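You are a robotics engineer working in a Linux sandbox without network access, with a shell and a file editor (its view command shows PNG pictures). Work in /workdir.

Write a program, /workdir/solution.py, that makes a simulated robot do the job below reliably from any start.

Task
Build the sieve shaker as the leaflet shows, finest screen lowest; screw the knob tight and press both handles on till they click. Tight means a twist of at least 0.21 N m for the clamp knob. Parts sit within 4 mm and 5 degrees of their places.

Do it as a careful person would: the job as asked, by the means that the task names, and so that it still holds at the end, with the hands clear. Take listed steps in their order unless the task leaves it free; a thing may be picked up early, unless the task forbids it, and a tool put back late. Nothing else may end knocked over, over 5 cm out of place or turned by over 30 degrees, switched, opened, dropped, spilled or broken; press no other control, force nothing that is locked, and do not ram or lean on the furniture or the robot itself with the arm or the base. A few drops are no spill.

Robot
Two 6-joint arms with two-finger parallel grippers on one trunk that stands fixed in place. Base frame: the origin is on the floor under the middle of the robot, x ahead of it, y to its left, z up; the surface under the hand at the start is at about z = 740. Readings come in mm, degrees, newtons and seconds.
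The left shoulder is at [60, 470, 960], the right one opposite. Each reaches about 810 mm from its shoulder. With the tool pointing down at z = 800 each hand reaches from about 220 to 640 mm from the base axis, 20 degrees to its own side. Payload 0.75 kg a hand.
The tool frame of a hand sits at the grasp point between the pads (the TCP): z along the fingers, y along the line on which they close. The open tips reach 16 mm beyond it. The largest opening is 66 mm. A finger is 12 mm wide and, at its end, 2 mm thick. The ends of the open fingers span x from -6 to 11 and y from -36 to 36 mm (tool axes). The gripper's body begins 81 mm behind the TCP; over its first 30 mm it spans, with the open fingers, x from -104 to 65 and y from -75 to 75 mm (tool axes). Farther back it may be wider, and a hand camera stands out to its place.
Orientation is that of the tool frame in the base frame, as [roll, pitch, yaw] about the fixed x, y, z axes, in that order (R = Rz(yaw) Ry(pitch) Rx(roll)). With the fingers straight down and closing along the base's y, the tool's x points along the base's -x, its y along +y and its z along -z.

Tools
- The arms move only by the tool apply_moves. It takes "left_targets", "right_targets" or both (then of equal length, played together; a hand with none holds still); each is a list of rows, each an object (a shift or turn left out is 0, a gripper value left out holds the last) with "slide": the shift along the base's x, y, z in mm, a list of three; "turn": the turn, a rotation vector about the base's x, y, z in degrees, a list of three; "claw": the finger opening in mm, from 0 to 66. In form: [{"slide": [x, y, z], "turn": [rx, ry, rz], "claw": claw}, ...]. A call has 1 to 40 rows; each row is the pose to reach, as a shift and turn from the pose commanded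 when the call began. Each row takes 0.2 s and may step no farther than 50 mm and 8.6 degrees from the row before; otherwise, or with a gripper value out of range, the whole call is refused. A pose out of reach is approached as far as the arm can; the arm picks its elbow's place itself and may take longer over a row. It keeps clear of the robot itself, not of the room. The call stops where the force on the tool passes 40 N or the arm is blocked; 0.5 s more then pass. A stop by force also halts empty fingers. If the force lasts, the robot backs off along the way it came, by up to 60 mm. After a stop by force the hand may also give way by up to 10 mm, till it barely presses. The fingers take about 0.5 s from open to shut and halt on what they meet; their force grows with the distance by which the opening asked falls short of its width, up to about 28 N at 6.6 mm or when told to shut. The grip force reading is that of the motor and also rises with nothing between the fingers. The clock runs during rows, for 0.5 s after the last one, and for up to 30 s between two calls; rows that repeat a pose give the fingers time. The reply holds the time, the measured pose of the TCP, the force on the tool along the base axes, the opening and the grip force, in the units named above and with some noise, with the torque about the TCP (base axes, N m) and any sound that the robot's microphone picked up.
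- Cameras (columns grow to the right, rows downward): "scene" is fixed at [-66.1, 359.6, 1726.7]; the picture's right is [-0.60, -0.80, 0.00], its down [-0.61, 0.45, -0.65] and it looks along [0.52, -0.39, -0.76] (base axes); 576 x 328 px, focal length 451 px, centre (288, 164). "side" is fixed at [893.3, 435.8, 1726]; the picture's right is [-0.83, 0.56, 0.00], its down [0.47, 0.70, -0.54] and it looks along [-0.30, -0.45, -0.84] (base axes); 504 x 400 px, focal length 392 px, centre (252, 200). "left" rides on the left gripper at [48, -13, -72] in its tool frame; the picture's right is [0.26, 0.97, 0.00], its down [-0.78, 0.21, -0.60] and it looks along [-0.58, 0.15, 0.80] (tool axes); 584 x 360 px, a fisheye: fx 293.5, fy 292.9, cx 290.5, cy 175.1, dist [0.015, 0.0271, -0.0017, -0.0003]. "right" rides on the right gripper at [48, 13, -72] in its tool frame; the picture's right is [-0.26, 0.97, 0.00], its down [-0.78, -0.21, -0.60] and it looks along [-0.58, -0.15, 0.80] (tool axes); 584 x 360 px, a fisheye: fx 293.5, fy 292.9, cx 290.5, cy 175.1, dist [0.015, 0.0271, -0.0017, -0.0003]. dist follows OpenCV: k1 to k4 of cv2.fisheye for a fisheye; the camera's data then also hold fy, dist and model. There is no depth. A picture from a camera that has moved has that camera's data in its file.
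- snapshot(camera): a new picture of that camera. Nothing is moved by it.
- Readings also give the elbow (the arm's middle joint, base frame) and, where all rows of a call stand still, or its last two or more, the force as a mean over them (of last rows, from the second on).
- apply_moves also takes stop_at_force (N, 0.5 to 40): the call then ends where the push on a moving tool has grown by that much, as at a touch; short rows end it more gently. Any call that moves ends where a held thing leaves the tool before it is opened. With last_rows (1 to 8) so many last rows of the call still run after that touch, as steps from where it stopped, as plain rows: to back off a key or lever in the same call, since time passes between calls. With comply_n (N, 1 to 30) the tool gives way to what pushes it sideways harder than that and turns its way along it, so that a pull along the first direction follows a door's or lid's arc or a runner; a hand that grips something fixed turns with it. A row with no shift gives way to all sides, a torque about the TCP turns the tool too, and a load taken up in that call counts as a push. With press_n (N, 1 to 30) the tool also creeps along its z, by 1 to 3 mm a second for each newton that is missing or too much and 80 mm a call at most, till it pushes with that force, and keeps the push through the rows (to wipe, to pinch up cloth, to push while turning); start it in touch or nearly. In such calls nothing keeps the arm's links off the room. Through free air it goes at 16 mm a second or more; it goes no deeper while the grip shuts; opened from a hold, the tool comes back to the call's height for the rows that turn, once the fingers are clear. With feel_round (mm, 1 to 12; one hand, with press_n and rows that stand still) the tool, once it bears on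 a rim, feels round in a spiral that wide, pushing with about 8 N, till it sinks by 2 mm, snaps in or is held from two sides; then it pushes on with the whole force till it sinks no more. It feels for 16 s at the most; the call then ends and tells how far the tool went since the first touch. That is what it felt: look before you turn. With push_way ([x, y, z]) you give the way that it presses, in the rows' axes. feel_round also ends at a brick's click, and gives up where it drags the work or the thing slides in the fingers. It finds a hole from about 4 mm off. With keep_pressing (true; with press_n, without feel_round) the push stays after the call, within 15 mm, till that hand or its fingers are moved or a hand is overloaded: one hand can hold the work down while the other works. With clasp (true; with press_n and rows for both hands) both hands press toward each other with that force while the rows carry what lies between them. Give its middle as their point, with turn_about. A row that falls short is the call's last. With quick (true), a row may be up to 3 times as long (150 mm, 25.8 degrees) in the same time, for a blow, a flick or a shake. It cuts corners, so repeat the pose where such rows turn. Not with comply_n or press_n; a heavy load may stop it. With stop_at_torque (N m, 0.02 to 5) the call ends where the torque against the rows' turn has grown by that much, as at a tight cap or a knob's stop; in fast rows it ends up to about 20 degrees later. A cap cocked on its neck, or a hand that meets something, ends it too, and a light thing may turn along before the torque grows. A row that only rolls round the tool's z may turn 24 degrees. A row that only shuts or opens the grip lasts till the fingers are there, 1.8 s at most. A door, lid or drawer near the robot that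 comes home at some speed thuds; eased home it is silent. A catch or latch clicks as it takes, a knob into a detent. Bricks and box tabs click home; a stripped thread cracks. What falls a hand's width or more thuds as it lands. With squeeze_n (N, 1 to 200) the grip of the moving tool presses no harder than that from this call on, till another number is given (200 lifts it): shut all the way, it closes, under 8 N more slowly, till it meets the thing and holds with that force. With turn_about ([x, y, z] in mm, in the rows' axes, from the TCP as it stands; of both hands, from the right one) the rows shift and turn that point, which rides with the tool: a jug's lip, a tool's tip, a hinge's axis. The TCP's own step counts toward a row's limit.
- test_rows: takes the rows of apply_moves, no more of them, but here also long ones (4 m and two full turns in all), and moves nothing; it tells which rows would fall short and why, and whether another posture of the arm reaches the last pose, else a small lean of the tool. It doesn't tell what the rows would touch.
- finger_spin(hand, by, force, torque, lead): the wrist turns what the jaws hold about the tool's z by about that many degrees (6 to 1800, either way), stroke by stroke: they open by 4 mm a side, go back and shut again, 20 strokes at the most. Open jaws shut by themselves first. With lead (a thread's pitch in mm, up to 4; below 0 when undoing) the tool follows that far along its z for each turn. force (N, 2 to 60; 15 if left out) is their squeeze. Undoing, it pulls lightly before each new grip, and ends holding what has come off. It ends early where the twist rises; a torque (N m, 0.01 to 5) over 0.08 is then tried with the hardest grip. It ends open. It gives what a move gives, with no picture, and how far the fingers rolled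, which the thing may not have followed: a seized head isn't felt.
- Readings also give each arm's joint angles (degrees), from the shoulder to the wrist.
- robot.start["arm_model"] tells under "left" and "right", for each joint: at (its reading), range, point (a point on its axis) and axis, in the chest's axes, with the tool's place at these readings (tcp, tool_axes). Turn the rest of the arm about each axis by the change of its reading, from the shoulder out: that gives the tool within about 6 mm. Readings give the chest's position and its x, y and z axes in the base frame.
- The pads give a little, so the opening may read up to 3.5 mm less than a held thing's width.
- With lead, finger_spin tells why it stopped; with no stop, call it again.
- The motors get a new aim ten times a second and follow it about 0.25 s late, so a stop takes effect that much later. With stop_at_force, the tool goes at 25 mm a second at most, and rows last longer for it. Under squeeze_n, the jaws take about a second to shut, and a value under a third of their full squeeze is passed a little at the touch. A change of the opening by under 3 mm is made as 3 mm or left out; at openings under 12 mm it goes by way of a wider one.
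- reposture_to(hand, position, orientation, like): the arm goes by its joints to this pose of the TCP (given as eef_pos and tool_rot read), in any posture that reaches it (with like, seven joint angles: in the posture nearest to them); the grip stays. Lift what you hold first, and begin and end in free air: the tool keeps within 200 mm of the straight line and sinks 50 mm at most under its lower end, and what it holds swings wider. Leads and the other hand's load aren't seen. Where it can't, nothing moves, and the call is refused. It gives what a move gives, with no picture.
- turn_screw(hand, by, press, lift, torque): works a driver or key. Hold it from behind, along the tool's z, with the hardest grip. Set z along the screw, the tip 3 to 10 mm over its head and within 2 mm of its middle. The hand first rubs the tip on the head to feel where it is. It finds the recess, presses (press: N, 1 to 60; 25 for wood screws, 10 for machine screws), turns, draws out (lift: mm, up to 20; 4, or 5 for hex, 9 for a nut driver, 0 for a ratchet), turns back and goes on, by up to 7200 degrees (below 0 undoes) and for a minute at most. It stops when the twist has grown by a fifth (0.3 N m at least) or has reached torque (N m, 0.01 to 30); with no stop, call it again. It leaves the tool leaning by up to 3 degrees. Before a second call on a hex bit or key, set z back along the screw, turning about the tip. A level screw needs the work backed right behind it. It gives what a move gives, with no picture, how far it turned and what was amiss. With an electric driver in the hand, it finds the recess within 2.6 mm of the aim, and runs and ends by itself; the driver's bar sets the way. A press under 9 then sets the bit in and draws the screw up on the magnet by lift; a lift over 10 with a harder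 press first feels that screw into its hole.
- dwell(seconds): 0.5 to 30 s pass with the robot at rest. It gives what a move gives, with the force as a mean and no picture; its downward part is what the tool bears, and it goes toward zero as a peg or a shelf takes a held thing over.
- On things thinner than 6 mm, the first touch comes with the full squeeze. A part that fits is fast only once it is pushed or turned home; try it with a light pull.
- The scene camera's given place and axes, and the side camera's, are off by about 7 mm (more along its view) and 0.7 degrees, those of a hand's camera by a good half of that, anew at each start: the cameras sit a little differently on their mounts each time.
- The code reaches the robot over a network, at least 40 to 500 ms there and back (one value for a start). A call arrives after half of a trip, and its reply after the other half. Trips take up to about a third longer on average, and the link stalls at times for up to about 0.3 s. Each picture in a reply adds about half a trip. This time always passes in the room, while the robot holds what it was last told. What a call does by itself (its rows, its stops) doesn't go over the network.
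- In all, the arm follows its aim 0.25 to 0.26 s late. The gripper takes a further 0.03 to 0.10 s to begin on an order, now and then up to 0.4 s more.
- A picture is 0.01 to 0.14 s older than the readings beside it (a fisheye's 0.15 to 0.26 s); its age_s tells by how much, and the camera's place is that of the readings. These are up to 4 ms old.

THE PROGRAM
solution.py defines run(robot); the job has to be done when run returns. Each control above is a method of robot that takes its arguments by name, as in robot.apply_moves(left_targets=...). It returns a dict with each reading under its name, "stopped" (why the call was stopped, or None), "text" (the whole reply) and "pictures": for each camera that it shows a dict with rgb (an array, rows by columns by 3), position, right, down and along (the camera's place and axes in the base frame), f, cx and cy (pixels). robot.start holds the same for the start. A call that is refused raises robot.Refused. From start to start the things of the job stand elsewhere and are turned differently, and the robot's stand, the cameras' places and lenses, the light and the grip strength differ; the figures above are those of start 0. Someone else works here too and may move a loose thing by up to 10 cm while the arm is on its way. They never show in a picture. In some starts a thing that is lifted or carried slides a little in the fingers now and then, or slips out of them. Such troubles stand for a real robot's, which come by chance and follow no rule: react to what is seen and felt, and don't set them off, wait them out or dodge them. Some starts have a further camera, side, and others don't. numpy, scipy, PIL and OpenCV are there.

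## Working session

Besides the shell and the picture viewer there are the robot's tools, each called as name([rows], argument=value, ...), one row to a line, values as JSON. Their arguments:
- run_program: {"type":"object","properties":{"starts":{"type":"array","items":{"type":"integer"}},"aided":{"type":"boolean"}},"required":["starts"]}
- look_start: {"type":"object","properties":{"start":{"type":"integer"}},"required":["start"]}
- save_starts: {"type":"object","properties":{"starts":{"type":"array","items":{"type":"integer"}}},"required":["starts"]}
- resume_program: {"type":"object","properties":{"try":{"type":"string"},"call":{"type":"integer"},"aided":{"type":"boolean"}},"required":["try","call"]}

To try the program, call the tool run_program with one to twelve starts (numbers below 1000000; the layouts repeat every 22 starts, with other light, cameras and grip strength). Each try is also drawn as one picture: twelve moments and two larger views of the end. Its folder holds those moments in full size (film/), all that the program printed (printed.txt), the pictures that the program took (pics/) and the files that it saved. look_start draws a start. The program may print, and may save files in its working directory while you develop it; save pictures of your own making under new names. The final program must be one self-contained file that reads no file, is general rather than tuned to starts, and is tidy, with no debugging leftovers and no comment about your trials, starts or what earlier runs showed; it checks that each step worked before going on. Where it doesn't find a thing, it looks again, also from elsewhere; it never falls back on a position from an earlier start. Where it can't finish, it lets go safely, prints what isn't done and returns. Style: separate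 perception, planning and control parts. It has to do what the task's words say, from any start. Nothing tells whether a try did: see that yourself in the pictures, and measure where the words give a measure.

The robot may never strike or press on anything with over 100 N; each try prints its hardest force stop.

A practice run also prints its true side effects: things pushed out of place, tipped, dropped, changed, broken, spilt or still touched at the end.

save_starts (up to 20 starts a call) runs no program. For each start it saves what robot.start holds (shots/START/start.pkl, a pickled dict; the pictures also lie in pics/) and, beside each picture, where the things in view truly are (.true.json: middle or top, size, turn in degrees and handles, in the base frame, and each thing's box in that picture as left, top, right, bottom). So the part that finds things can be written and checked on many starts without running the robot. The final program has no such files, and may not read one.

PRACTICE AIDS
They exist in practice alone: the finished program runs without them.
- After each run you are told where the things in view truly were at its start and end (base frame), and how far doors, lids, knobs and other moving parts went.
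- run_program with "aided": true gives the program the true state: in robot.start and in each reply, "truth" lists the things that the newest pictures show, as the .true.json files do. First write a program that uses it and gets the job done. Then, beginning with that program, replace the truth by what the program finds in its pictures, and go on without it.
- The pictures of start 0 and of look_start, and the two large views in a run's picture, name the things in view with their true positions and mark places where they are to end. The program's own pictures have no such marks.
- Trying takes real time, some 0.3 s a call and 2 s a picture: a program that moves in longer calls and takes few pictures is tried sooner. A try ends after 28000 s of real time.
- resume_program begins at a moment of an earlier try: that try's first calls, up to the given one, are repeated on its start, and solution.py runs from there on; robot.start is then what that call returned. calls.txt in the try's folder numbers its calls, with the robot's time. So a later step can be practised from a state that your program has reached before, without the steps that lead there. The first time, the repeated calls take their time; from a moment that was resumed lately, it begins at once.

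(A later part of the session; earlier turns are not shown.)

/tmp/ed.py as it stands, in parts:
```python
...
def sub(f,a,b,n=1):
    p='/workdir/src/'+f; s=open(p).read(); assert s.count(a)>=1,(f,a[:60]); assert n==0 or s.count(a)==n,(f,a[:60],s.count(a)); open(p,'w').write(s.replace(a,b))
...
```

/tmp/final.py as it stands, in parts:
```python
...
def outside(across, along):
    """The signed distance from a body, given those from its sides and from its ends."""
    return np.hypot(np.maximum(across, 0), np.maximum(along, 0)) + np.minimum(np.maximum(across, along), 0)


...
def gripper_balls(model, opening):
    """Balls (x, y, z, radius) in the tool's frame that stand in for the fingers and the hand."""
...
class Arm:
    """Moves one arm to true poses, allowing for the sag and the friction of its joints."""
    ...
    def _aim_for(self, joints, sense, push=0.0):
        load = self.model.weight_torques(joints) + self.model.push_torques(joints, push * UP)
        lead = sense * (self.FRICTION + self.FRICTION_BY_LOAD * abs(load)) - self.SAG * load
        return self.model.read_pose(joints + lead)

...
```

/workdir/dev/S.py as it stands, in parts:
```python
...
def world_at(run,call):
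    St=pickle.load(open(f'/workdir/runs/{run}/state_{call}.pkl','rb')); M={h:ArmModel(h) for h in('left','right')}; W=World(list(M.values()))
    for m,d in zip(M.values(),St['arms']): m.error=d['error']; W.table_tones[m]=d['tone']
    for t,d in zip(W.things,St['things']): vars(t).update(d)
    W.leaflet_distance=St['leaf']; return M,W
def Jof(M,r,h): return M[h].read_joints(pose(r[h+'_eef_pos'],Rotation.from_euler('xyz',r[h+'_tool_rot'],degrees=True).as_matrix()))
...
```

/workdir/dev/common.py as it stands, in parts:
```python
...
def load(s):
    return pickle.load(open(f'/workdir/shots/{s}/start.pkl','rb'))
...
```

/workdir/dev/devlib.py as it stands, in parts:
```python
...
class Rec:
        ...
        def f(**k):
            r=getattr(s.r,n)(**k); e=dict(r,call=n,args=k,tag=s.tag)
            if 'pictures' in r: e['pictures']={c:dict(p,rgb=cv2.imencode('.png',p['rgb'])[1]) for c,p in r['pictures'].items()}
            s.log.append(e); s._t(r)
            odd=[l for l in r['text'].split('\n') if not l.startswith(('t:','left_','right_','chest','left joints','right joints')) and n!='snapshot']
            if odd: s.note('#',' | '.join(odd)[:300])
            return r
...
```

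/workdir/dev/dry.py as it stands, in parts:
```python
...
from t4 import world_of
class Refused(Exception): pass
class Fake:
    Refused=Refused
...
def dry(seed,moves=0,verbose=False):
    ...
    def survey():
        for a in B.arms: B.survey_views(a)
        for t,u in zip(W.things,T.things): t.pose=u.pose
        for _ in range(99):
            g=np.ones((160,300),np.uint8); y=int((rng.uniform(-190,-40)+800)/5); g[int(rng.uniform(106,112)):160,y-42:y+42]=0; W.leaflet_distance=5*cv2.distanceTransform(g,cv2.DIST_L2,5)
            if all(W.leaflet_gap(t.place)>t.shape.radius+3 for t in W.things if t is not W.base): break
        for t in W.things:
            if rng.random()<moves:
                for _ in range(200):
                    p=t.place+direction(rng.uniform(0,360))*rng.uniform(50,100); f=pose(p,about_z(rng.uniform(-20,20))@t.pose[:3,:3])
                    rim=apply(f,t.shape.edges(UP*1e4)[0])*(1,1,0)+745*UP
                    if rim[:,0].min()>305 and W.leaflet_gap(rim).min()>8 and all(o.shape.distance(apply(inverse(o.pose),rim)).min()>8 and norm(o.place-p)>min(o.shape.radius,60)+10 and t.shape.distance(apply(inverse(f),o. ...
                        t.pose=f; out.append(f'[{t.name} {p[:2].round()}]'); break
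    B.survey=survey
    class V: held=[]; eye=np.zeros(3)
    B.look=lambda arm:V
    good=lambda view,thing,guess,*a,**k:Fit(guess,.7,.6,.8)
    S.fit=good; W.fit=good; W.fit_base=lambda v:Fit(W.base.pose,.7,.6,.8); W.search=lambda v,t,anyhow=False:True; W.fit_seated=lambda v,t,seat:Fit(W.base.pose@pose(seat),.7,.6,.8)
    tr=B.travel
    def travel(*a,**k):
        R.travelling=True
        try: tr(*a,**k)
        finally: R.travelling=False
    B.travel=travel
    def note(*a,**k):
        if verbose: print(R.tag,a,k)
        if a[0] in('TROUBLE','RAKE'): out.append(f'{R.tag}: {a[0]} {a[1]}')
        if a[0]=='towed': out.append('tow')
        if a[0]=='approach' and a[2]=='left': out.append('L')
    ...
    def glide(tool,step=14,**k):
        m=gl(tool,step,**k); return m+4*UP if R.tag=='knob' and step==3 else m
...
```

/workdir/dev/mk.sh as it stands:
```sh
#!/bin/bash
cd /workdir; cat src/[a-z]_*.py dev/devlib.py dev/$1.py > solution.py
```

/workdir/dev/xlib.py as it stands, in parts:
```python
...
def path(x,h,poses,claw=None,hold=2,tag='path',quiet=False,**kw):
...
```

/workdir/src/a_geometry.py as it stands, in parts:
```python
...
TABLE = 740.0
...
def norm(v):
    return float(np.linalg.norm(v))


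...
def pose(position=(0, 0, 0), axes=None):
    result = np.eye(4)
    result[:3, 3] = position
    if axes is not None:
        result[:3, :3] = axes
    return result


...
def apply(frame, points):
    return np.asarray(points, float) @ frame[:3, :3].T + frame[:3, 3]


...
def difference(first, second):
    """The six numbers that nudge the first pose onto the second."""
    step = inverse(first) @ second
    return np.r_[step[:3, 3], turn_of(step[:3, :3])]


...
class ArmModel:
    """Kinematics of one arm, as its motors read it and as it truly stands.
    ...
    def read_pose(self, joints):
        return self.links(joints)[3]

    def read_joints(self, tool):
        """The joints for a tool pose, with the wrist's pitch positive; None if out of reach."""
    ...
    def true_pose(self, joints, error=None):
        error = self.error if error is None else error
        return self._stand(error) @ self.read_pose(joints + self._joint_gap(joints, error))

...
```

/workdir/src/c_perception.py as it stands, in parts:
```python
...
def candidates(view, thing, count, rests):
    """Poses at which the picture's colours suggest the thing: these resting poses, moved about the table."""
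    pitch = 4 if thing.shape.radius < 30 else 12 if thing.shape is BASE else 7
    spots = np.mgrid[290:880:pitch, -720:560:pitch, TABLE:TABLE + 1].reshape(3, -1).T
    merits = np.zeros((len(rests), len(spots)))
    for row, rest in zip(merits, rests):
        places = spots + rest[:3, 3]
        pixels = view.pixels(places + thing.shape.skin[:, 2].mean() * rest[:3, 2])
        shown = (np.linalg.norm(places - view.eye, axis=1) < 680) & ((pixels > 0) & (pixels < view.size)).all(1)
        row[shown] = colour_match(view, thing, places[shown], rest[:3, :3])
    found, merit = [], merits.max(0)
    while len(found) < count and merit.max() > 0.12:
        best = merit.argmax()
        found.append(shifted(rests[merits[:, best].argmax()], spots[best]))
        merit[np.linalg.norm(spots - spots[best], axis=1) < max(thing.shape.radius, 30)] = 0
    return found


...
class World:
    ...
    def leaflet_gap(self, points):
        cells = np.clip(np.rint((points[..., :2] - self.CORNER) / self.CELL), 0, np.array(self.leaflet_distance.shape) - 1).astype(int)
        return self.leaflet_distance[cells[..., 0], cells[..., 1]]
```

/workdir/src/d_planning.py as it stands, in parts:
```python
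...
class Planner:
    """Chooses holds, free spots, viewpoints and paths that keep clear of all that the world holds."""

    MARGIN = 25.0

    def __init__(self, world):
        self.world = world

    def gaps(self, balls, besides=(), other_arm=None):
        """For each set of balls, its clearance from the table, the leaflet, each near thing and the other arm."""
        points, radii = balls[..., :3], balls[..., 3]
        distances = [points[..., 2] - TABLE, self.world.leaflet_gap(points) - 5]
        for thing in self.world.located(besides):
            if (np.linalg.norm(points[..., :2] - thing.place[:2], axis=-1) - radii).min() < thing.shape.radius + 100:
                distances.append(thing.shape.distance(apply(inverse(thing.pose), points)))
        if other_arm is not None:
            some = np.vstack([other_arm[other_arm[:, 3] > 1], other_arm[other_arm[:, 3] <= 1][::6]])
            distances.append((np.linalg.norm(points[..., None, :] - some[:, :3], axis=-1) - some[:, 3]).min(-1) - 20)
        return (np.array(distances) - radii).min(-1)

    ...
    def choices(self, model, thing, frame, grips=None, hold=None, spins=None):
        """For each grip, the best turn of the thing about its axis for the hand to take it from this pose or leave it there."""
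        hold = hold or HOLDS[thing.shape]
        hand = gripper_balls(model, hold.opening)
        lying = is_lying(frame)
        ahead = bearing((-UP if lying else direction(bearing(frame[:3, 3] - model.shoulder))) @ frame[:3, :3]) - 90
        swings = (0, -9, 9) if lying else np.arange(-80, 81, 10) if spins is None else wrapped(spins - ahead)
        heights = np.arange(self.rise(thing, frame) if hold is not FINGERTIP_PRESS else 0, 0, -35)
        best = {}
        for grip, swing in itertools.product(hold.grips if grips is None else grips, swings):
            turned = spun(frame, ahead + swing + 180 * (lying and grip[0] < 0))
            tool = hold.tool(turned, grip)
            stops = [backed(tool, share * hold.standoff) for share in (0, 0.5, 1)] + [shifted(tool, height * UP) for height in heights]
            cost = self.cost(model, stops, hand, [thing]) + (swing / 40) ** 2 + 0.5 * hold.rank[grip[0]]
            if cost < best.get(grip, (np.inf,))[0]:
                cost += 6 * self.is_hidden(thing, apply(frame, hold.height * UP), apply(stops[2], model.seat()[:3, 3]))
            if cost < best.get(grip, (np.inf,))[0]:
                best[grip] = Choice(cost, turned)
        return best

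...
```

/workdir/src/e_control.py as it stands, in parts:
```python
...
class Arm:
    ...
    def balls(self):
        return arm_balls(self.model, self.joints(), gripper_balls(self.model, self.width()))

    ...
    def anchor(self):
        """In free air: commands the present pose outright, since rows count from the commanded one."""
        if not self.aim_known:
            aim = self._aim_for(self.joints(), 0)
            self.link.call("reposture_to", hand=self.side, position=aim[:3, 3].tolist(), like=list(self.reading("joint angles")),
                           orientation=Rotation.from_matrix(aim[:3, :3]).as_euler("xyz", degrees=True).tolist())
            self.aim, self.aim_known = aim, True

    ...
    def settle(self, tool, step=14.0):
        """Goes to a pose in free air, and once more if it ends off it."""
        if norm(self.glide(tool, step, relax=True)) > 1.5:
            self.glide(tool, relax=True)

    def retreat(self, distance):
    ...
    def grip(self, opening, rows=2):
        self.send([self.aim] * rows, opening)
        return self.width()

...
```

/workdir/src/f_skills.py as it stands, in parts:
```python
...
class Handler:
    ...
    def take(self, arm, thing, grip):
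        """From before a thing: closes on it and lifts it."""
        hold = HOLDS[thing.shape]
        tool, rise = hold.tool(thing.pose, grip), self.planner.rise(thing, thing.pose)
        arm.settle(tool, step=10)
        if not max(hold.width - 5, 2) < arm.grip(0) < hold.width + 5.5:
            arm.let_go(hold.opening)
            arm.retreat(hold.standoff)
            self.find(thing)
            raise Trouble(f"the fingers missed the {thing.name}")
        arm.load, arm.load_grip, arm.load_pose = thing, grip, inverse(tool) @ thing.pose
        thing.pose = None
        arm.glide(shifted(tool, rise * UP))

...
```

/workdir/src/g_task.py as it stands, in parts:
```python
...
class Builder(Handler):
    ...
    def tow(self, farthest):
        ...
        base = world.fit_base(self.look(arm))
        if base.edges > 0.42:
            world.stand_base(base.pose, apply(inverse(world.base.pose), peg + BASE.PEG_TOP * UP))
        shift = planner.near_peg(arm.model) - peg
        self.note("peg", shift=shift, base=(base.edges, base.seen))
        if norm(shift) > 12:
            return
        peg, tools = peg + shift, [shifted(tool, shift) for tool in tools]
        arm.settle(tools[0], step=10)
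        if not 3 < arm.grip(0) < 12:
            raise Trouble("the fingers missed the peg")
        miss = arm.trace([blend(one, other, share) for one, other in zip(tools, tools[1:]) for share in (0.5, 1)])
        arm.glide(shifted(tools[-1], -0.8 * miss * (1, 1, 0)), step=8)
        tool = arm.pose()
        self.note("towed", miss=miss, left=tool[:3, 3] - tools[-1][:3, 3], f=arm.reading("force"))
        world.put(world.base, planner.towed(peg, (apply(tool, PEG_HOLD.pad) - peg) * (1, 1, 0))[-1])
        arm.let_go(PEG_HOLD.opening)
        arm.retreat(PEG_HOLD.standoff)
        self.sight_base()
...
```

View /workdir/v/a.png

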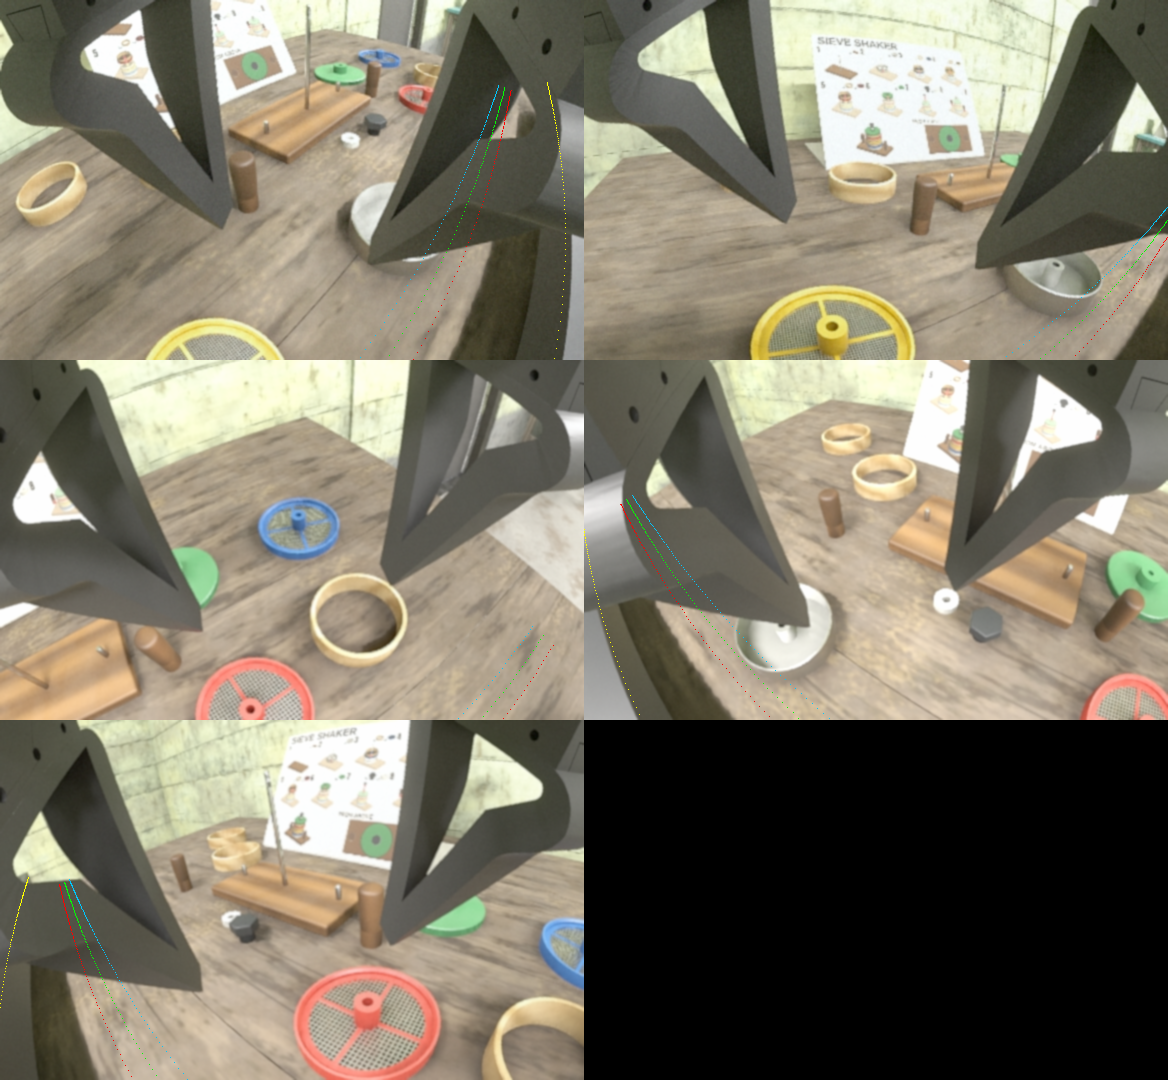

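```bash
cd /workdir/dev; cat > t33.py <<'E'
from S import *
import os
def g(P,hand): 
    b=apply(P,hand[:,:3]); return (outside(b[:,0]-176,b[:,2]-828)-hand[:,3]).min()
for d in sorted(sum([glob.glob(f'/workdir/runs/{p}_*') for p in sys.argv[1:]],[])):
    run=os.path.basename(d); first,L=pickle.load(open(d+'/log.pkl','rb'))
    st=sorted(int(f.split('_')[-1][:-4]) for f in glob.glob(d+'/state_*.pkl'))
    if not st: continue
    M,W=world_at(run,st[0]); rec=[]
    for i,r in enumerate(L):
        if r['call']=='apply_moves':
            h=[k for k in r['args'] if k.endswith('targets')][0][:-8]; j=Jof(M,r,h); m=M[h]; hand=gripper_balls(m,r[h+'_width'])
            a=Arm.__new__(Arm); a.model=m; aim=a._aim_for(j,0)
            rec.append((round(g(m.true_pose(j),hand)),round(g(m.read_pose(j),hand)),round(g(aim,hand)),i,h[0],r['tag'],'body' in r['text']))
    print(run,sorted(rec)[:2],'HITS',[x for x in rec if x[-1]][:4])
E
python3 t33.py 032 026 027 024 025 029
```

```text
024_start11 [(60, 63, 66, 198, 'l', 'hoop 3', False), (68, 63, 67, 424, 'r', 'handle 1', False)] HITS []
024_start12 [(53, 41, 45, 40, 'l', 'pan', False), (56, 53, 58, 38, 'l', 'pan', False)] HITS []
024_start13 [(55, 48, 54, 166, 'l', 'hoop 2', False), (59, 63, 69, 169, 'r', 'hoop 2', False)] HITS []
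024_start14 [(56, 80, 86, 29, 'r', 'pan', False), (61, 54, 57, 86, 'l', 'hoop 1', False)] HITS []
024_start15 [(59, 58, 62, 449, 'r', 'handle 2', False), (72, 70, 74, 426, 'r', 'handle 1', False)] HITS []
024_start16 [(46, 47, 50, 112, 'l', 'medium screen', False), (46, 47, 50, 113, 'l', 'medium screen', False)] HITS []
024_start17 [(61, 63, 72, 201, 'r', 'hoop 3', False), (62, 56, 60, 198, 'l', 'hoop 3', False)] HITS []
024_start9 [(43, 36, 40, 196, 'l', 'hoop 3', False), (46, 46, 54, 199, 'r', 'hoop 3', False)] HITS []
025_start100 [(59, 65, 69, 176, 'r', 'hoop 2', False), (60, 64, 69, 462, 'r', 'handle 2', False)] HITS []
025_start101 [(58, 55, 59, 86, 'l', 'hoop 1', False), (61, 64, 69, 89, 'r', 'hoop 1', False)] HITS []
025_start102 [(55, 78, 86, 29, 'r', 'pan', False), (58, 51, 54, 121, 'l', 'medium screen', False)] HITS []
025_start103 [(62, 59, 63, 447, 'r', 'handle 2', False), (74, 70, 73, 423, 'r', 'handle 1', False)] HITS []
025_start104 [(60, 53, 60, 88, 'r', 'hoop 1', False), (61, 54, 61, 158, 'r', 'hoop 2', False)] HITS []
025_start105 [(56, 60, 68, 220, 'r', 'hoop 3', False), (58, 51, 55, 217, 'l', 'hoop 3', False)] HITS []
025_start106 [(46, 45, 48, 102, 'l', 'hoop 1', False), (49, 48, 51, 173, 'l', 'hoop 2', False)] HITS []
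025_start107 [(51, 47, 55, 44, 'r', 'pan', False), (53, 49, 54, 41, 'l', 'pan', False)] HITS []
025_start18 [(43, 41, 47, 37, 'l', 'pan', False), (43, 41, 47, 38, 'l', 'pan', False)] HITS []
025_start19 [(48, 47, 51, 40, 'l', 'pan', False), (51, 49, 57, 43, 'r', 'pan', False)] HITS []
025_start20 [(79, 80, 91, 128, 'r', 'medium screen', False), (92, 95, 100, 207, 'r', 'hoop 3', False)] HITS []
025_start21 [(45, 46, 50, 88, 'l', 'hoop 1', False), (46, 44, 50, 91, 'r', 'hoop 1', False)] HITS []
026_start2 [(61, 60, 64, 70, 'r', 'handle', False), (69, 68, 71, 150, 'r', 'handle', False)] HITS []
026_start4 [(54, 51, 53, 199, 'r', 'washer', False), (63, 62, 66, 196, 'r', 'washer', False)] HITS []
026_start6 [(48, 55, 58, 321, 'r', 'handle', False), (61, 74, 78, 290, 'r', 'handle', False)] HITS []
026_start8 [(52, 50, 53, 257, 'r', 'handle', False), (63, 60, 64, 195, 'r', 'handle', False)] HITS []
027_start10 [(59, 56, 59, 828, 'r', 'handle', False), (66, 62, 66, 797, 'r', 'handle', False)] HITS []
027_start2 [(6, 7, 11, 117, 'r', 'handle', True), (6, 7, 11, 118, 'r', 'handle', False)] HITS [(6, 7, 11, 117, 'r', 'handle', True), (7, 8, 12, 211, 'r', 'handle', True)]
027_start4 [(48, 49, 54, 51, 'r', 'knob', False), (50, 51, 56, 52, 'r', 'knob', False)] HITS []
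027_start6 [(5, 14, 21, 189, 'r', 'handle', True), (5, 15, 21, 192, 'r', 'handle', True)] HITS [(5, 14, 21, 189, 'r', 'handle', True), (5, 15, 21, 192, 'r', 'handle', True)]
029_start201 [(28, 22, 33, 29, 'r', 'pan', False), (40, 37, 42, 202, 'r', 'hoop 3', False)] HITS []
032_start201 [(0, -2, 3, 29, 'r', 'pan', True), (1, -2, 4, 32, 'r', 'pan', True)] HITS [(0, -2, 3, 29, 'r', 'pan', True), (1, -2, 4, 32, 'r', 'pan', True)]
```

```bash
cd /workdir; python3 - <<'E'
import sys; sys.path.insert(0,'/tmp')
from ed import *
sub('d_planning.py','''    MARGIN = 25.0

    def __init__(self, world):
        self.world = world
''','''    MARGIN = 25.0
    STAND_FRONT, STAND_TOP = 185.0, 838.0  # the robot's own stand, with the distance that the arms keep from it

    def __init__(self, world):
        self.world = world
        self.misses = []  # tool poses at which the fingers failed to take a thing
''')
sub('d_planning.py','''its clearance from the table, the leaflet, each near thing and the other arm."""
        points, radii = balls[..., :3], balls[..., 3]
        distances = [points[..., 2] - TABLE, self.world.leaflet_gap(points) - 5]
''','''its clearance from the table, the leaflet, the stand, each near thing and the other arm."""
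        points, radii = balls[..., :3], balls[..., 3]
        distances = [points[..., 2] - TABLE, self.world.leaflet_gap(points) - 5,
                     outside(points[..., 0] - self.STAND_FRONT, points[..., 2] - self.STAND_TOP)]
''')
sub('d_planning.py','''+ (swing / 40) ** 2 + 0.5 * hold.rank[grip[0]]
''','''+ (swing / 40) ** 2 + 0.5 * hold.rank[grip[0]]
            cost += 10 * sum(norm(difference(tool, miss)) < 22 for miss in self.misses)
''')
sub('e_control.py','''        """Goes to a pose in free air, and once more if it ends off it."""
        if norm(self.glide(tool, step, relax=True)) > 1.5:
            self.glide(tool, relax=True)
''','''        """Goes to a pose in free air, and once more if it ends off it; tells whether it got there."""
        for _ in range(2):
            self.anchor()
            miss = norm(self.glide(tool, step, relax=True))
            if miss < 1.5:
                break
        return miss < 7
''')
sub('f_skills.py','''        arm.settle(tool, step=10)
        if not max(hold.width - 5, 2) < arm.grip(0) < hold.width + 5.5:
            arm.let_go''','''        if not (arm.settle(tool, step=10) and max(hold.width - 5, 2) < arm.grip(0) < hold.width + 5.5):
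            self.planner.misses.append(tool)
            arm.let_go''')
sub('g_task.py','''        arm.settle(tools[0], step=10)
        if not 3 < arm.grip(0) < 12:
            raise''','''        if not (arm.settle(tools[0], step=10) and 3 < arm.grip(0) < 12):
            raise''')
sub('c_perception.py','np.mgrid[290:880:pitch','np.mgrid[248:880:pitch')
E
cd dev; python3 - <<'E'
s=open('dry.py').read()
s=s.replace("rng.uniform(50,100); f=","rng.uniform(70,100); f=").replace("rim[:,0].min()>305","rim[:,0].min()>205")
open('dry.py','w').write(s)
E
cat > t34.py <<'E'
from S import *
import os
R=[]
for d in sorted(glob.glob('/workdir/runs/02[459]_*')+glob.glob('/workdir/runs/02[67]_*')):
    run=os.path.basename(d); first,L=pickle.load(open(d+'/log.pkl','rb'))
    for l in open(d+'/notes.txt'):
        if 'MOVED' in l and '02'+run[2] in('024','025'): print(run,l.strip()[:120])
E
python3 t34.py; cat t11.py | head -30
```

```text
024_start13 152 MOVED hoop left (45, 1) d=(-48.1 83.6 0.00)
024_start16 111 MOVED medium screen left (45, 0) d=(-61.2 -10.9 0.00)
025_start102 125 MOVED medium screen right (45, 0) d=(36.6 43.7 0.00)
# re-run the survey on logged pictures
from S import *
def survey(run):
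    L=runlog(run); M={h:ArmModel(h) for h in('left','right')}; W=World(list(M.values())); views=[]
    idx=[i for i,r in enumerate(L[:30]) if r['call']=='snapshot' and r['tag'] in('finding the parts','survey')]
    for h in M:
        W.table_tones[M[h]]=None
    for h in M:
        own=[view_at(L,i,M,W) for i in idx if h in L[i]['pictures']]; measure_seat(M[h],own)
        own=[view_at(L,i,M,W) for i in idx if h in L[i]['pictures']]; views+=own
    t0=time.time(); W.survey(views)
    T=[t for r in L[:30] for t in r.get('truth',[])]; out=[]
    for th in W.things:
        c=[t for t in T if KIND.get(t['name'])==(th.shape,th.colour)]
        if th.pose is None: out.append(th.name+' MISSING'); continue
        if c:
            t=min(c,key=lambda t:norm(np.array(t['centre'][:2])-th.place[:2])); out.append('%s %.1f'%(th.name[:2],norm(np.array(t['centre'][:2])-th.place[:2]))+(' yaw%.1f'%wrapped(bearing(th.pose[:,0])-t['yaw'],180) if th is W.base else ''))
    print(run,len(views),'%.0fs'%(time.time()-t0),*out,'| base',[(round(float(f.edges),2),round(float(f.merit),2)) for f in (W.fit(v,W.base,W.base.pose,ON_TABLE) for v in views) if f.seen>.5],flush=True)
for r in sys.argv[1:]: survey(r)
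import resource; print('peak MB',resource.getrusage(resource.RUSAGE_SELF).ru_maxrss//1024)
```

```bash
cd /workdir; dev/mk.sh y6; cd dev; (nohup python3 dry.py "range(200,250)" 0.35 > /tmp/dry1.txt 2>&1 &); (nohup python3 dry.py "range(250,300)" 0.35 > /tmp/dry2.txt 2>&1 &) ; echo started
```

```text
started
```

resume_program(try="028_start201", call=140, aided=true)

```text
start 201: the program ran to its end; ended at 456 s after 52 calls; force stops 0; side effects: none; picture: runs/033_start201/film.png
truly, at the start (base frame, mm): shaker base middle [566.0, -122.0, 837.0], turned -89.0 degrees; catch pan middle [365.0, 88.0, 755.0], turned -102.0 degrees; fine screen middle [629.0, -540.0, 755.0], turned -109.0 degrees; wooden hoop middle [726.0, 278.0, 755.0], turned -97.0 degrees; medium screen middle [362.0, 252.0, 755.0], turned -97.0 degrees; wooden hoop middle [454.0, -507.0, 755.0], turned -96.0 degrees; coarse screen middle [427.0, -354.0, 755.0], turned -86.0 degrees; wooden hoop middle [635.0, 103.0, 755.0], turned -116.0 degrees; shaker cover middle [639.0, -343.0, 754.0], turned -87.0 degrees; thick washer middle [469.0, -105.0, 745.0], turned -89.0 degrees; clamp knob middle [455.0, -159.0, 754.0], turned -69.0 degrees; wooden handle middle [490.0, 87.0, 776.0], turned -65.0 degrees; wooden handle middle [531.0, -295.0, 776.0], turned -105.0 degrees
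truly, at the end (base frame, mm): shaker base middle [567.0, -122.0, 837.0], turned -89.0 degrees; catch pan middle [566.0, -122.0, 775.0], turned 169.0 degrees; fine screen middle [629.0, -540.0, 755.0], turned -109.0 degrees; wooden hoop middle [726.0, 278.0, 755.0], turned -97.0 degrees; medium screen middle [362.0, 252.0, 755.0], turned -97.0 degrees; wooden hoop middle [454.0, -507.0, 755.0], turned -96.0 degrees; coarse screen middle [427.0, -354.0, 755.0], turned -86.0 degrees; wooden hoop middle [635.0, 103.0, 755.0], turned -116.0 degrees; shaker cover middle [639.0, -343.0, 754.0], turned -87.0 degrees; thick washer middle [469.0, -105.0, 745.0], turned -89.0 degrees; clamp knob middle [455.0, -159.0, 754.0], turned -69.0 degrees; wooden handle middle [490.0, 87.0, 776.0], turned -65.0 degrees; wooden handle middle [531.0, -295.0, 776.0], turned -105.0 degrees
DONE
```

```bash
cd /workdir; d=$(ls -d runs/033*); echo $d; cut -c1-330 $d/notes.txt | head -50; cut -c1-250 /tmp/dry[12].txt
```

```text
runs/033_start201
28 survey missing=[]
28 == state finding the parts t=368
30 approach pan right (53, 0) d=(0.63 3.7 -0.53)
35 load d=(-0.51 -4.5 0.36 0.28 -0.27 -0.00) e=(0.60 0.59) w=17.60
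37 watch shift=(-0.75 -0.45 0.24 -0.23) base=(0.57 0.93) part=(0.59 0.47) mis=(0.66 1.33 -0.17)
40 thread miss=(-0.44 -0.16 -0.46)
46 seat miss=(1.19 0.35 5.0) tilt=0.40
50 check pan off=(0.51 -0.36 -0.37) tilt=0.12 e=(0.67 0.74)
50 == state pan t=448
The knob is tight: its twist reads 0.40 N m.
200 OK cpu29 t694 gap 16.0 pressing handle 1 home right high 1030 washer reach 505 [fine screen [ 754. -429.]] [cover [ 559. -364.]] [base [ 647. -109.]] [hoop [ 316. -490.]] L tow
The knob is tight: its twist reads 0.40 N m.
201 OK cpu40 t719 gap 14.7 handle 2 right high 1079 fine screen reach 516 [base [509. -43.]] [hoop [810. 276.]] [hoop [ 345. -548.]] [handle [346. -33.]] L hoop 2: RAKE hoop tow
The knob is tight: its twist reads 0.40 N m.
202 OK cpu50 t675 gap 15.9 pressing handle 1 home right high 1092 hoop 3 reach 517 [coarse screen [ 387. -300.]] [cover [ 569. -355.]] [hoop [557. 336.]] [hoop [ 418. -559.]] [hoop [661.  90.]] [handle [ 336. -214.]] L tow
The knob is tight: its twist reads 0.40 N m.
203 OK cpu41 t711 gap 14.5 pan right high 1098 hoop 2 reach 519 [fine screen [ 568. -596.]] [coarse screen [ 434. -255.]] [knob [ 366. -167.]] [handle [473. 157.]] [handle [ 493. -372.]] L tow
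The knob is tight: its twist reads 0.40 N m.
204 OK cpu33 t735 gap 13.0 coarse screen right high 1059 hoop 3 reach 509 [medium screen [500. 315.]] [coarse screen [ 428. -251.]] [cover [ 602. -388.]] [base [665. -89.]] [knob [508. -71.]] [handle [ 613. -279.]] L tow
The knob is tight: its twist reads 0.40 N m.
205 OK cpu27 t671 gap 15.7 pressing handle 1 home right high 1085 fine screen reach 516 [medium screen [428. 368.]] [coarse screen [ 374. -263.]] [washer [ 355. -179.]] [handle [ 360. -102.]] L tow
The knob is tight: its twist reads 0.40 N m.
250 OK cpu27 t661 gap 15.3 pressing handle 2 home right high 1030 pan reach 519 [fine screen [ 671. -490.]] [medium screen [367. 225.]] [coarse screen [ 376. -323.]] [cover [ 578. -349.]] [hoop [708. 116.]] L tow
The knob is tight: its twist reads 0.40 N m.
251 OK cpu30 t657 gap 4.5 knob right high 1030 pan reach 518 [fine screen [ 571. -450.]] [coarse screen [ 471. -287.]] [cover [ 721. -392.]] [handle [ 465. -178.]] L tow
The knob is tight: its twist reads 0.40 N m.
252 OK cpu36 t687 gap 15.5 pressing handle 2 home right high 1030 pan reach 518 [hoop [723. 301.]] L tow
The knob is tight: its twist reads 0.40 N m.
253 OK cpu47 t686 gap 12.2 pan right high 1030 pan reach 518 [fine screen [ 601. -563.]] [coarse screen [ 390. -384.]] [hoop [691. 403.]] [handle [ 532. -210.]] L tow
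The knob is tight: its twist reads 0.40 N m.
254 OK cpu31 t661 gap 10.0 coarse screen right high 1055 fine screen reach 504 [medium screen [325. 255.]] [base [ 644. -116.]] [knob [ 419. -212.]] [handle [ 447. -263.]] L tow
The knob is tight: its twist reads 0.40 N m.
255 OK cpu29 t650 gap 12.1 knob right high 1030 pan reach 519 [base [ 568. -177.]] [hoop [675. 238.]] [hoop [ 545. -584.]] [knob [ 403. -139.]] L tow
The knob is tight: its twist reads 0.40 N m.
256 OK cpu33 t699 gap 15.1 pressing handle 1 home right high 1044 fine screen reach 517 [coarse screen [ 393. -257.]] [knob [528. -28.]] [handle [ 542. -131.]] L tow
```

```bash
sleep 570; grep -hv "^The knob" /tmp/dry[12].txt | wc -l
```

```text
52
```

```bash
sleep 575; grep -hv "^The knob" /tmp/dry[12].txt | wc -l
```

```text
82
```

```bash
sleep 560; grep -hv "^The knob" /tmp/dry[12].txt | wc -l; grep -h "FAIL\|TROUBLE\|Error\|Trace" /tmp/dry[12].txt | cut -c1-520; grep -hv "^The knob" /tmp/dry[12].txt | awk '{print $6}' | sort -n | head -8 | tr '\n' ' '
```

```text
82
Traceback (most recent call last):
TypeError: 'NoneType' object is not subscriptable
Traceback (most recent call last):
TypeError: 'NoneType' object is not subscriptable
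      <module> <module> 
```

```bash
tail -n 25 /tmp/dry1.txt | cut -c1-220; tail -n 12 /tmp/dry2.txt | cut -c1-220; grep -h " OK " /tmp/dry[12].txt | awk '{print $6,$7,$8,$1}' | sort -n | head -8
```

```text
237 OK cpu26 t683 gap 11.5 washer right high 1055 fine screen reach 513 [fine screen [ 736. -604.]] [medium screen [443. 377.]] [cover [ 571. -364.]] [knob [517. -89.]] [handle [410. -34.]] [handle [ 323. -207.]] L tow
The knob is tight: its twist reads 0.40 N m.
238 OK cpu24 t656 gap 15.1 pressing handle 1 home right high 1044 fine screen reach 517 [hoop [648. 423.]] [handle [502. -58.]] [handle [ 406. -152.]] L tow
The knob is tight: its twist reads 0.40 N m.
239 OK cpu28 t669 gap 7.0 cover right high 1030 pan reach 513 [medium screen [542. 282.]] [coarse screen [ 427. -241.]] [base [ 593. -220.]] [pan [489.  40.]] L tow
The knob is tight: its twist reads 0.40 N m.
240 OK cpu28 t715 gap 12.1 coarse screen right high 1030 pan reach 516 [fine screen [ 641. -465.]] [medium screen [511. 248.]] [cover [ 539. -342.]] [hoop [805. 284.]] [knob [ 454. -198.]] [handle [ 429. -322.]] L hoop 3
The knob is tight: its twist reads 0.40 N m.
241 OK cpu27 t662 gap 15.1 pressing handle 1 home right high 1069 fine screen reach 515 [coarse screen [ 342. -335.]] [base [ 541. -156.]] [hoop [688. 229.]] [hoop [523. 194.]] [washer [ 370. -143.]] [handle [339. -42.]]
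The knob is tight: its twist reads 0.40 N m.
242 OK cpu23 t629 gap 15.9 pressing handle 1 home right high 1030 pan reach 517 [medium screen [355. 194.]] [cover [ 593. -386.]] [hoop [594. 191.]] [washer [ 492. -113.]] [knob [412. -60.]] [handle [381. -19.]] L tow
Traceback (most recent call last):
  File "/workdir/dev/dry.py", line 81, in <module>
    for s in eval(sys.argv[1]): dry(s,float(sys.argv[2]) if len(sys.argv)>2 else 0,len(sys.argv)>3)
                                ~~~^^^^^^^^^^^^^^^^^^^^^^^^^^^^^^^^^^^^^^^^^^^^^^^^^^^^^^^^^^^^^^^^
  File "/workdir/dev/dry.py", line 76, in dry
    for name,step,*a in B.steps(): R.tag=name; B.attempt(step,*a)
                                               ~~~~~~~~~^^^^^^^^^
  File "src", line 2198, in attempt
  File "src", line 1999, in mount
  File "src", line 1982, in put_on
  File "src", line 1799, in fetch
  File "src", line 1678, in find
  File "src", line 418, in place
TypeError: 'NoneType' object is not subscriptable
    for s in eval(sys.argv[1]): dry(s,float(sys.argv[2]) if len(sys.argv)>2 else 0,len(sys.argv)>3)
                                ~~~^^^^^^^^^^^^^^^^^^^^^^^^^^^^^^^^^^^^^^^^^^^^^^^^^^^^^^^^^^^^^^^^
  File "/workdir/dev/dry.py", line 76, in dry
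    for name,step,*a in B.steps(): R.tag=name; B.attempt(step,*a)
                                               ~~~~~~~~~^^^^^^^^^
  File "src", line 2198, in attempt
  File "src", line 1999, in mount
  File "src", line 1982, in put_on
  File "src", line 1799, in fetch
  File "src", line 1678, in find
  File "src", line 418, in place
TypeError: 'NoneType' object is not subscriptable
2.4 washer right 218
3.0 coarse screen 219
3.0 cover right 209
4.0 cover right 211
4.5 knob right 251
6.4 pan right 221
6.6 pan right 260
7.0 cover right 228
```

```bash
cd /workdir/dev; tail -n 16 /tmp/dry2.txt | grep " OK " | cut -c1-40; python3 - <<'E'
s=open('dry.py').read()
s=s.replace("W.search=lambda v,t,anyhow=False:True;","W.search=search;")
s=s.replace("    B.survey=survey\n","""    B.survey=survey; last={}
    def search(v,t,anyhow=False):
        if t.pose is None: t.pose=last[t]
        return True
    pk=B.planner.picks
    def picks(m,t,*a,**k): last[t]=t.pose; return pk(m,t,*a,**k)
    B.planner.picks=picks
""")
s=s.replace("if a[0] in('TROUBLE','RAKE')","if a[0] in('TROUBLE','RAKE','HEMMED')")
s=s.replace("class Refused(Exception): pass","class Refused(Exception): pass\nS.print=lambda *a,**k:None")
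open('dry.py','w').write(s)
E
(python3 dry.py "range(243,250)" 0.35 > /tmp/dry3.txt 2>&1 &); timeout 570 python3 dry.py "range(289,300)" 0.35 > /tmp/dry4.txt 2>&1; cut -c1-500 /tmp/dry[34].txt
```

```text
260 OK cpu31 t699 gap 6.6 pan right high
243 FAIL cpu18 t458 gap 18.0 coarse screen right high 1087 fine screen reach 618 [coarse screen [ 388. -282.]] [hoop [808. 240.]] [hoop [601. 169.]] [pan [292. 118.]] [knob [ 359. -137.]] L hoop 3: HEMMED hoop hoop 3: TROUBLE neither hand can take the hoop
244 OK cpu33 t699 gap 15.4 pressing handle 1 home right high 1030 washer reach 526 [fine screen [ 700. -576.]] [coarse screen [ 347. -267.]] [base [657. -27.]] [knob [ 381. -159.]] [handle [ 483. -236.]] tow L
245 OK cpu26 t663 gap 15.7 pressing handle 1 home right high 1030 pan reach 516 [fine screen [ 652. -577.]] [medium screen [545. 392.]] [coarse screen [ 444. -244.]] [hoop [ 437. -438.]] [hoop [699. 142.]] [washer [316. -94.]] L tow
246 OK cpu32 t712 gap -0.6 medium screen right high 1055 hoop 3 reach 507 [base [661. -81.]] [hoop [770. 273.]] [hoop [734. 115.]] hoop 1: RAKE hoop L tow
247 OK cpu28 t660 gap 16.5 pressing handle 2 home right high 1044 fine screen reach 517 [cover [ 544. -332.]] [washer [467.  -3.]] [knob [ 483. -268.]] L tow
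248 OK cpu30 t668 gap 8.0 hoop 1 left high 1030 pan reach 518 [fine screen [ 680. -604.]] [hoop [629. 272.]] [hoop [687. 128.]] [washer [ 532. -246.]] L tow
249 OK cpu29 t641 gap 13.7 washer right high 1055 washer reach 518 [medium screen [380. 337.]] [base [ 584. -176.]] [hoop [593. 274.]] [hoop [ 468. -592.]] [hoop [602.  29.]] [knob [467. -54.]] [handle [499.  55.]] [handle [ 450. -108.]] L tow
289 OK cpu28 t675 gap 3.0 cover right high 1044 fine screen reach 519 [fine screen [ 652. -487.]] [medium screen [508. 241.]] [hoop [ 477. -582.]] [knob [356. -59.]] [handle [ 340. -242.]] L tow
290 OK cpu28 t645 gap 12.1 coarse screen right high 1030 pan reach 519 [fine screen [ 656. -475.]] [pan [425.  38.]] [knob [456. -41.]] [handle [483. -79.]] [handle [ 413. -270.]] L tow
291 OK cpu24 t667 gap 16.5 pressing handle 1 home right high 1030 pan reach 515 [medium screen [403. 301.]] [coarse screen [ 355. -398.]] [hoop [749. 331.]] [washer [356. -26.]] [knob [ 496. -218.]] L tow
292 OK cpu32 t724 gap 13.3 washer right high 1030 pan reach 511 [coarse screen [ 436. -264.]] [washer [362. -34.]] [knob [491. -82.]] [handle [ 542. -233.]] L tow
293 OK cpu25 t670 gap 12.2 pan right high 1030 pan reach 518 [fine screen [ 538. -472.]] [base [606. -45.]] [hoop [614. 211.]] [knob [ 499. -198.]] L tow
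294 OK cpu30 t667 gap 14.6 cover right high 1030 pan reach 518 [medium screen [351. 369.]] [coarse screen [ 409. -304.]] [base [ 542. -150.]] [hoop [564. 299.]] [hoop [ 553. -544.]] [washer [ 389. -122.]] [handle [ 379. -196.]] L tow
295 OK cpu27 t686 gap 15.7 pressing handle 1 home right high 1030 pan reach 513 [coarse screen [ 383. -280.]] [cover [ 587. -387.]] [hoop [642. 202.]] [pan [515. 108.]] [handle [ 478. -245.]] L tow
296 OK cpu29 t681 gap 15.1 pressing handle 1 home right high 1030 washer reach 517 [fine screen [ 708. -450.]] [cover [ 569. -329.]] [hoop [594. 303.]] [hoop [541. 152.]] L tow
297 OK cpu25 t675 gap 11.0 cover right high 1030 pan reach 506 [coarse screen [ 543. -333.]] [base [653. -82.]] [hoop [ 407. -455.]] L tow
298 OK cpu25 t699 gap 13.0 cover right high 1074 hoop 3 reach 507 [base [ 658. -101.]] [hoop [644. 247.]] [hoop [ 342. -526.]] [hoop [731. 159.]] [handle [498. -41.]] L tow
299 OK cpu30 t720 gap 15.8 pressing handle 1 home right high 1030 pan reach 510 [fine screen [ 606. -596.]] [medium screen [396. 327.]] [cover [ 628. -382.]] [handle [ 548. -237.]] L tow
```

```bash
cd /workdir/dev; grep -h " OK " /tmp/dry2.txt | tail -2 | cut -c1-30; (timeout 500 python3 dry.py "range(261,270)" 0.35 > /tmp/dry3.txt 2>&1 &); timeout 200 python3 dry.py "[288]" 0.35 | cut -c1-500; grep -h " OK " /tmp/dry2.txt | awk '{printf "%s ",$1}'
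```

```text
259 OK cpu28 t659 gap 15.7 pre
260 OK cpu31 t699 gap 6.6 pan 
288 OK cpu25 t631 gap 10.5 washer right high 1030 pan reach 518 [coarse screen [ 448. -271.]] [hoop [539.  82.]] [knob [ 316. -104.]] [handle [ 465. -155.]] L tow
250 251 252 253 254 255 256 257 258 259 260 
```

```bash
cd /workdir/dev; timeout 400 python3 dry.py "range(270,283)" 0.35 > /tmp/dry4.txt;  cut -c1-420 /tmp/dry[34].txt | grep -v "OK.*tow$"; wc -l /tmp/dry[34].txt; grep -h RAKE /tmp/dry*.txt | grep -o "\[hoop \[[78][0-9][0-9][^]]*\]\]\|^[0-9]* [A-Z]*" | tr '\n' ' '
```

```text
261 FAIL cpu13 t476 gap 11.1 pan right high 1030 pan reach 677 [medium screen [554. 217.]] [hoop [769. 130.]] [knob [ 545. -274.]] [handle [346.  -1.]] hoop 1: HEMMED hoop hoop 1: TROUBLE neither hand can take the hoop L hoop 3: HEMMED hoop hoop 3: TROUBLE neither hand can take the hoop
   9 /tmp/dry3.txt
  13 /tmp/dry4.txt
  22 total
201 OK [hoop [810. 276.]] 212 OK [hoop [758. 175.]] 218 OK [hoop [800. 255.]] 235 OK [hoop [729. 292.]] [hoop [746. 159.]] 240 OK [hoop [805. 284.]] 257 OK 280 OK [hoop [787. 260.]] 
```

```bash
cd /workdir/dev; python3 - <<'E'
from S import *
s=load(0)
for j in s['arm_model']['left']['joints'] if 'joints' in s['arm_model']['left'] else [s['arm_model']['left']]: print(str(j)[:900])
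m=ArmModel('left'); print(m.read_joints(pose(s['left_eef_pos'],Rotation.from_euler('xyz',s['left_tool_rot'],degrees=True).as_matrix())),s['left_joint angles'])
E
grep -l RAKE ../runs/*/notes.txt; grep -h "RAKE" -A3 ../runs/*/notes.txt | cut -c1-200 | head -20; ls
```

```text
{'at': [53.29, 22.65, 0.0, 69.4, 0.16, 88.92, 52.97], 'range': [[-175.0, 175.0], [-104.0, 70.0], [0.0, 0.0], [2.0, 178.0], [-175.0, 175.0], [-105.0, 126.0], [-175.0, 175.0]], 'point': [[60.0, 470.0, -48.0], [60.0, 470.0, 0.0], [60.0, 470.0, 0.0], [161.9, 333.3, 253.9], [281.4, 173.1, 246.8], [341.1, 93.0, 243.2], [339.8, 94.2, 138.5]], 'axis': [[0.0, 0.0, -1.0], [0.8017, 0.5978, 0.0], [0.0, 0.0, 0.0], [0.8017, 0.5978, 0.0], [-0.5974, 0.8012, 0.0357], [0.8016, 0.5979, -0.0027], [0.0123, -0.0119, 0.9999]], 'slides': [False, False, False, False, False, False, False], 'tcp': [338.8, 95.4, 43.5], 'tool_axes': [[-0.9999, 0.0047, 0.0115], [0.0048, 0.9999, 0.0118], [-0.0115, 0.0119, -0.9999]]}
[-53.29  22.71  69.3   -0.14  88.96 -52.98] [53.3, 22.7, 0.0, 69.4, 0.2, 88.9, 53.0]
D.pkl
F.pkl
F2.pkl
G.pkl
R.pkl
S.py
V.npy
cal.pkl
cal0.py
col.py
col2.py
common.py
conv.py
d1.txt
d2.txt
devlib.py
dry.py
ev.py
final.py
fing.py
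fric.py
geo.py
geo2.py
kin.py
kin2.py
margins.py
mk.sh
mounts.pkl
o0.pkl
o1.pkl
ov.py
sh.py
t1.py
t10.py
t11.py
t12.py
t13.py
t14.py
t15.py
t16.py
t17.py
t18.py
t19.py
t1r.py
t2.py
t20.py
t21.py
t22.py
t23.py
t24.py
t25.py
t26.py
t27.py
t28.py
t29.py
t3.py
t30.py
t31.py
t32.py
t33.py
t34.py
t4.py
t5.py
t6.py
t7.py
t8.py
t9.py
vis0.py
x1.py
x2.py
x3.py
x4.py
x5.py
xlib.py
y1.py
y2.py
y3.py
y4.py
y5.py
y6.py
```

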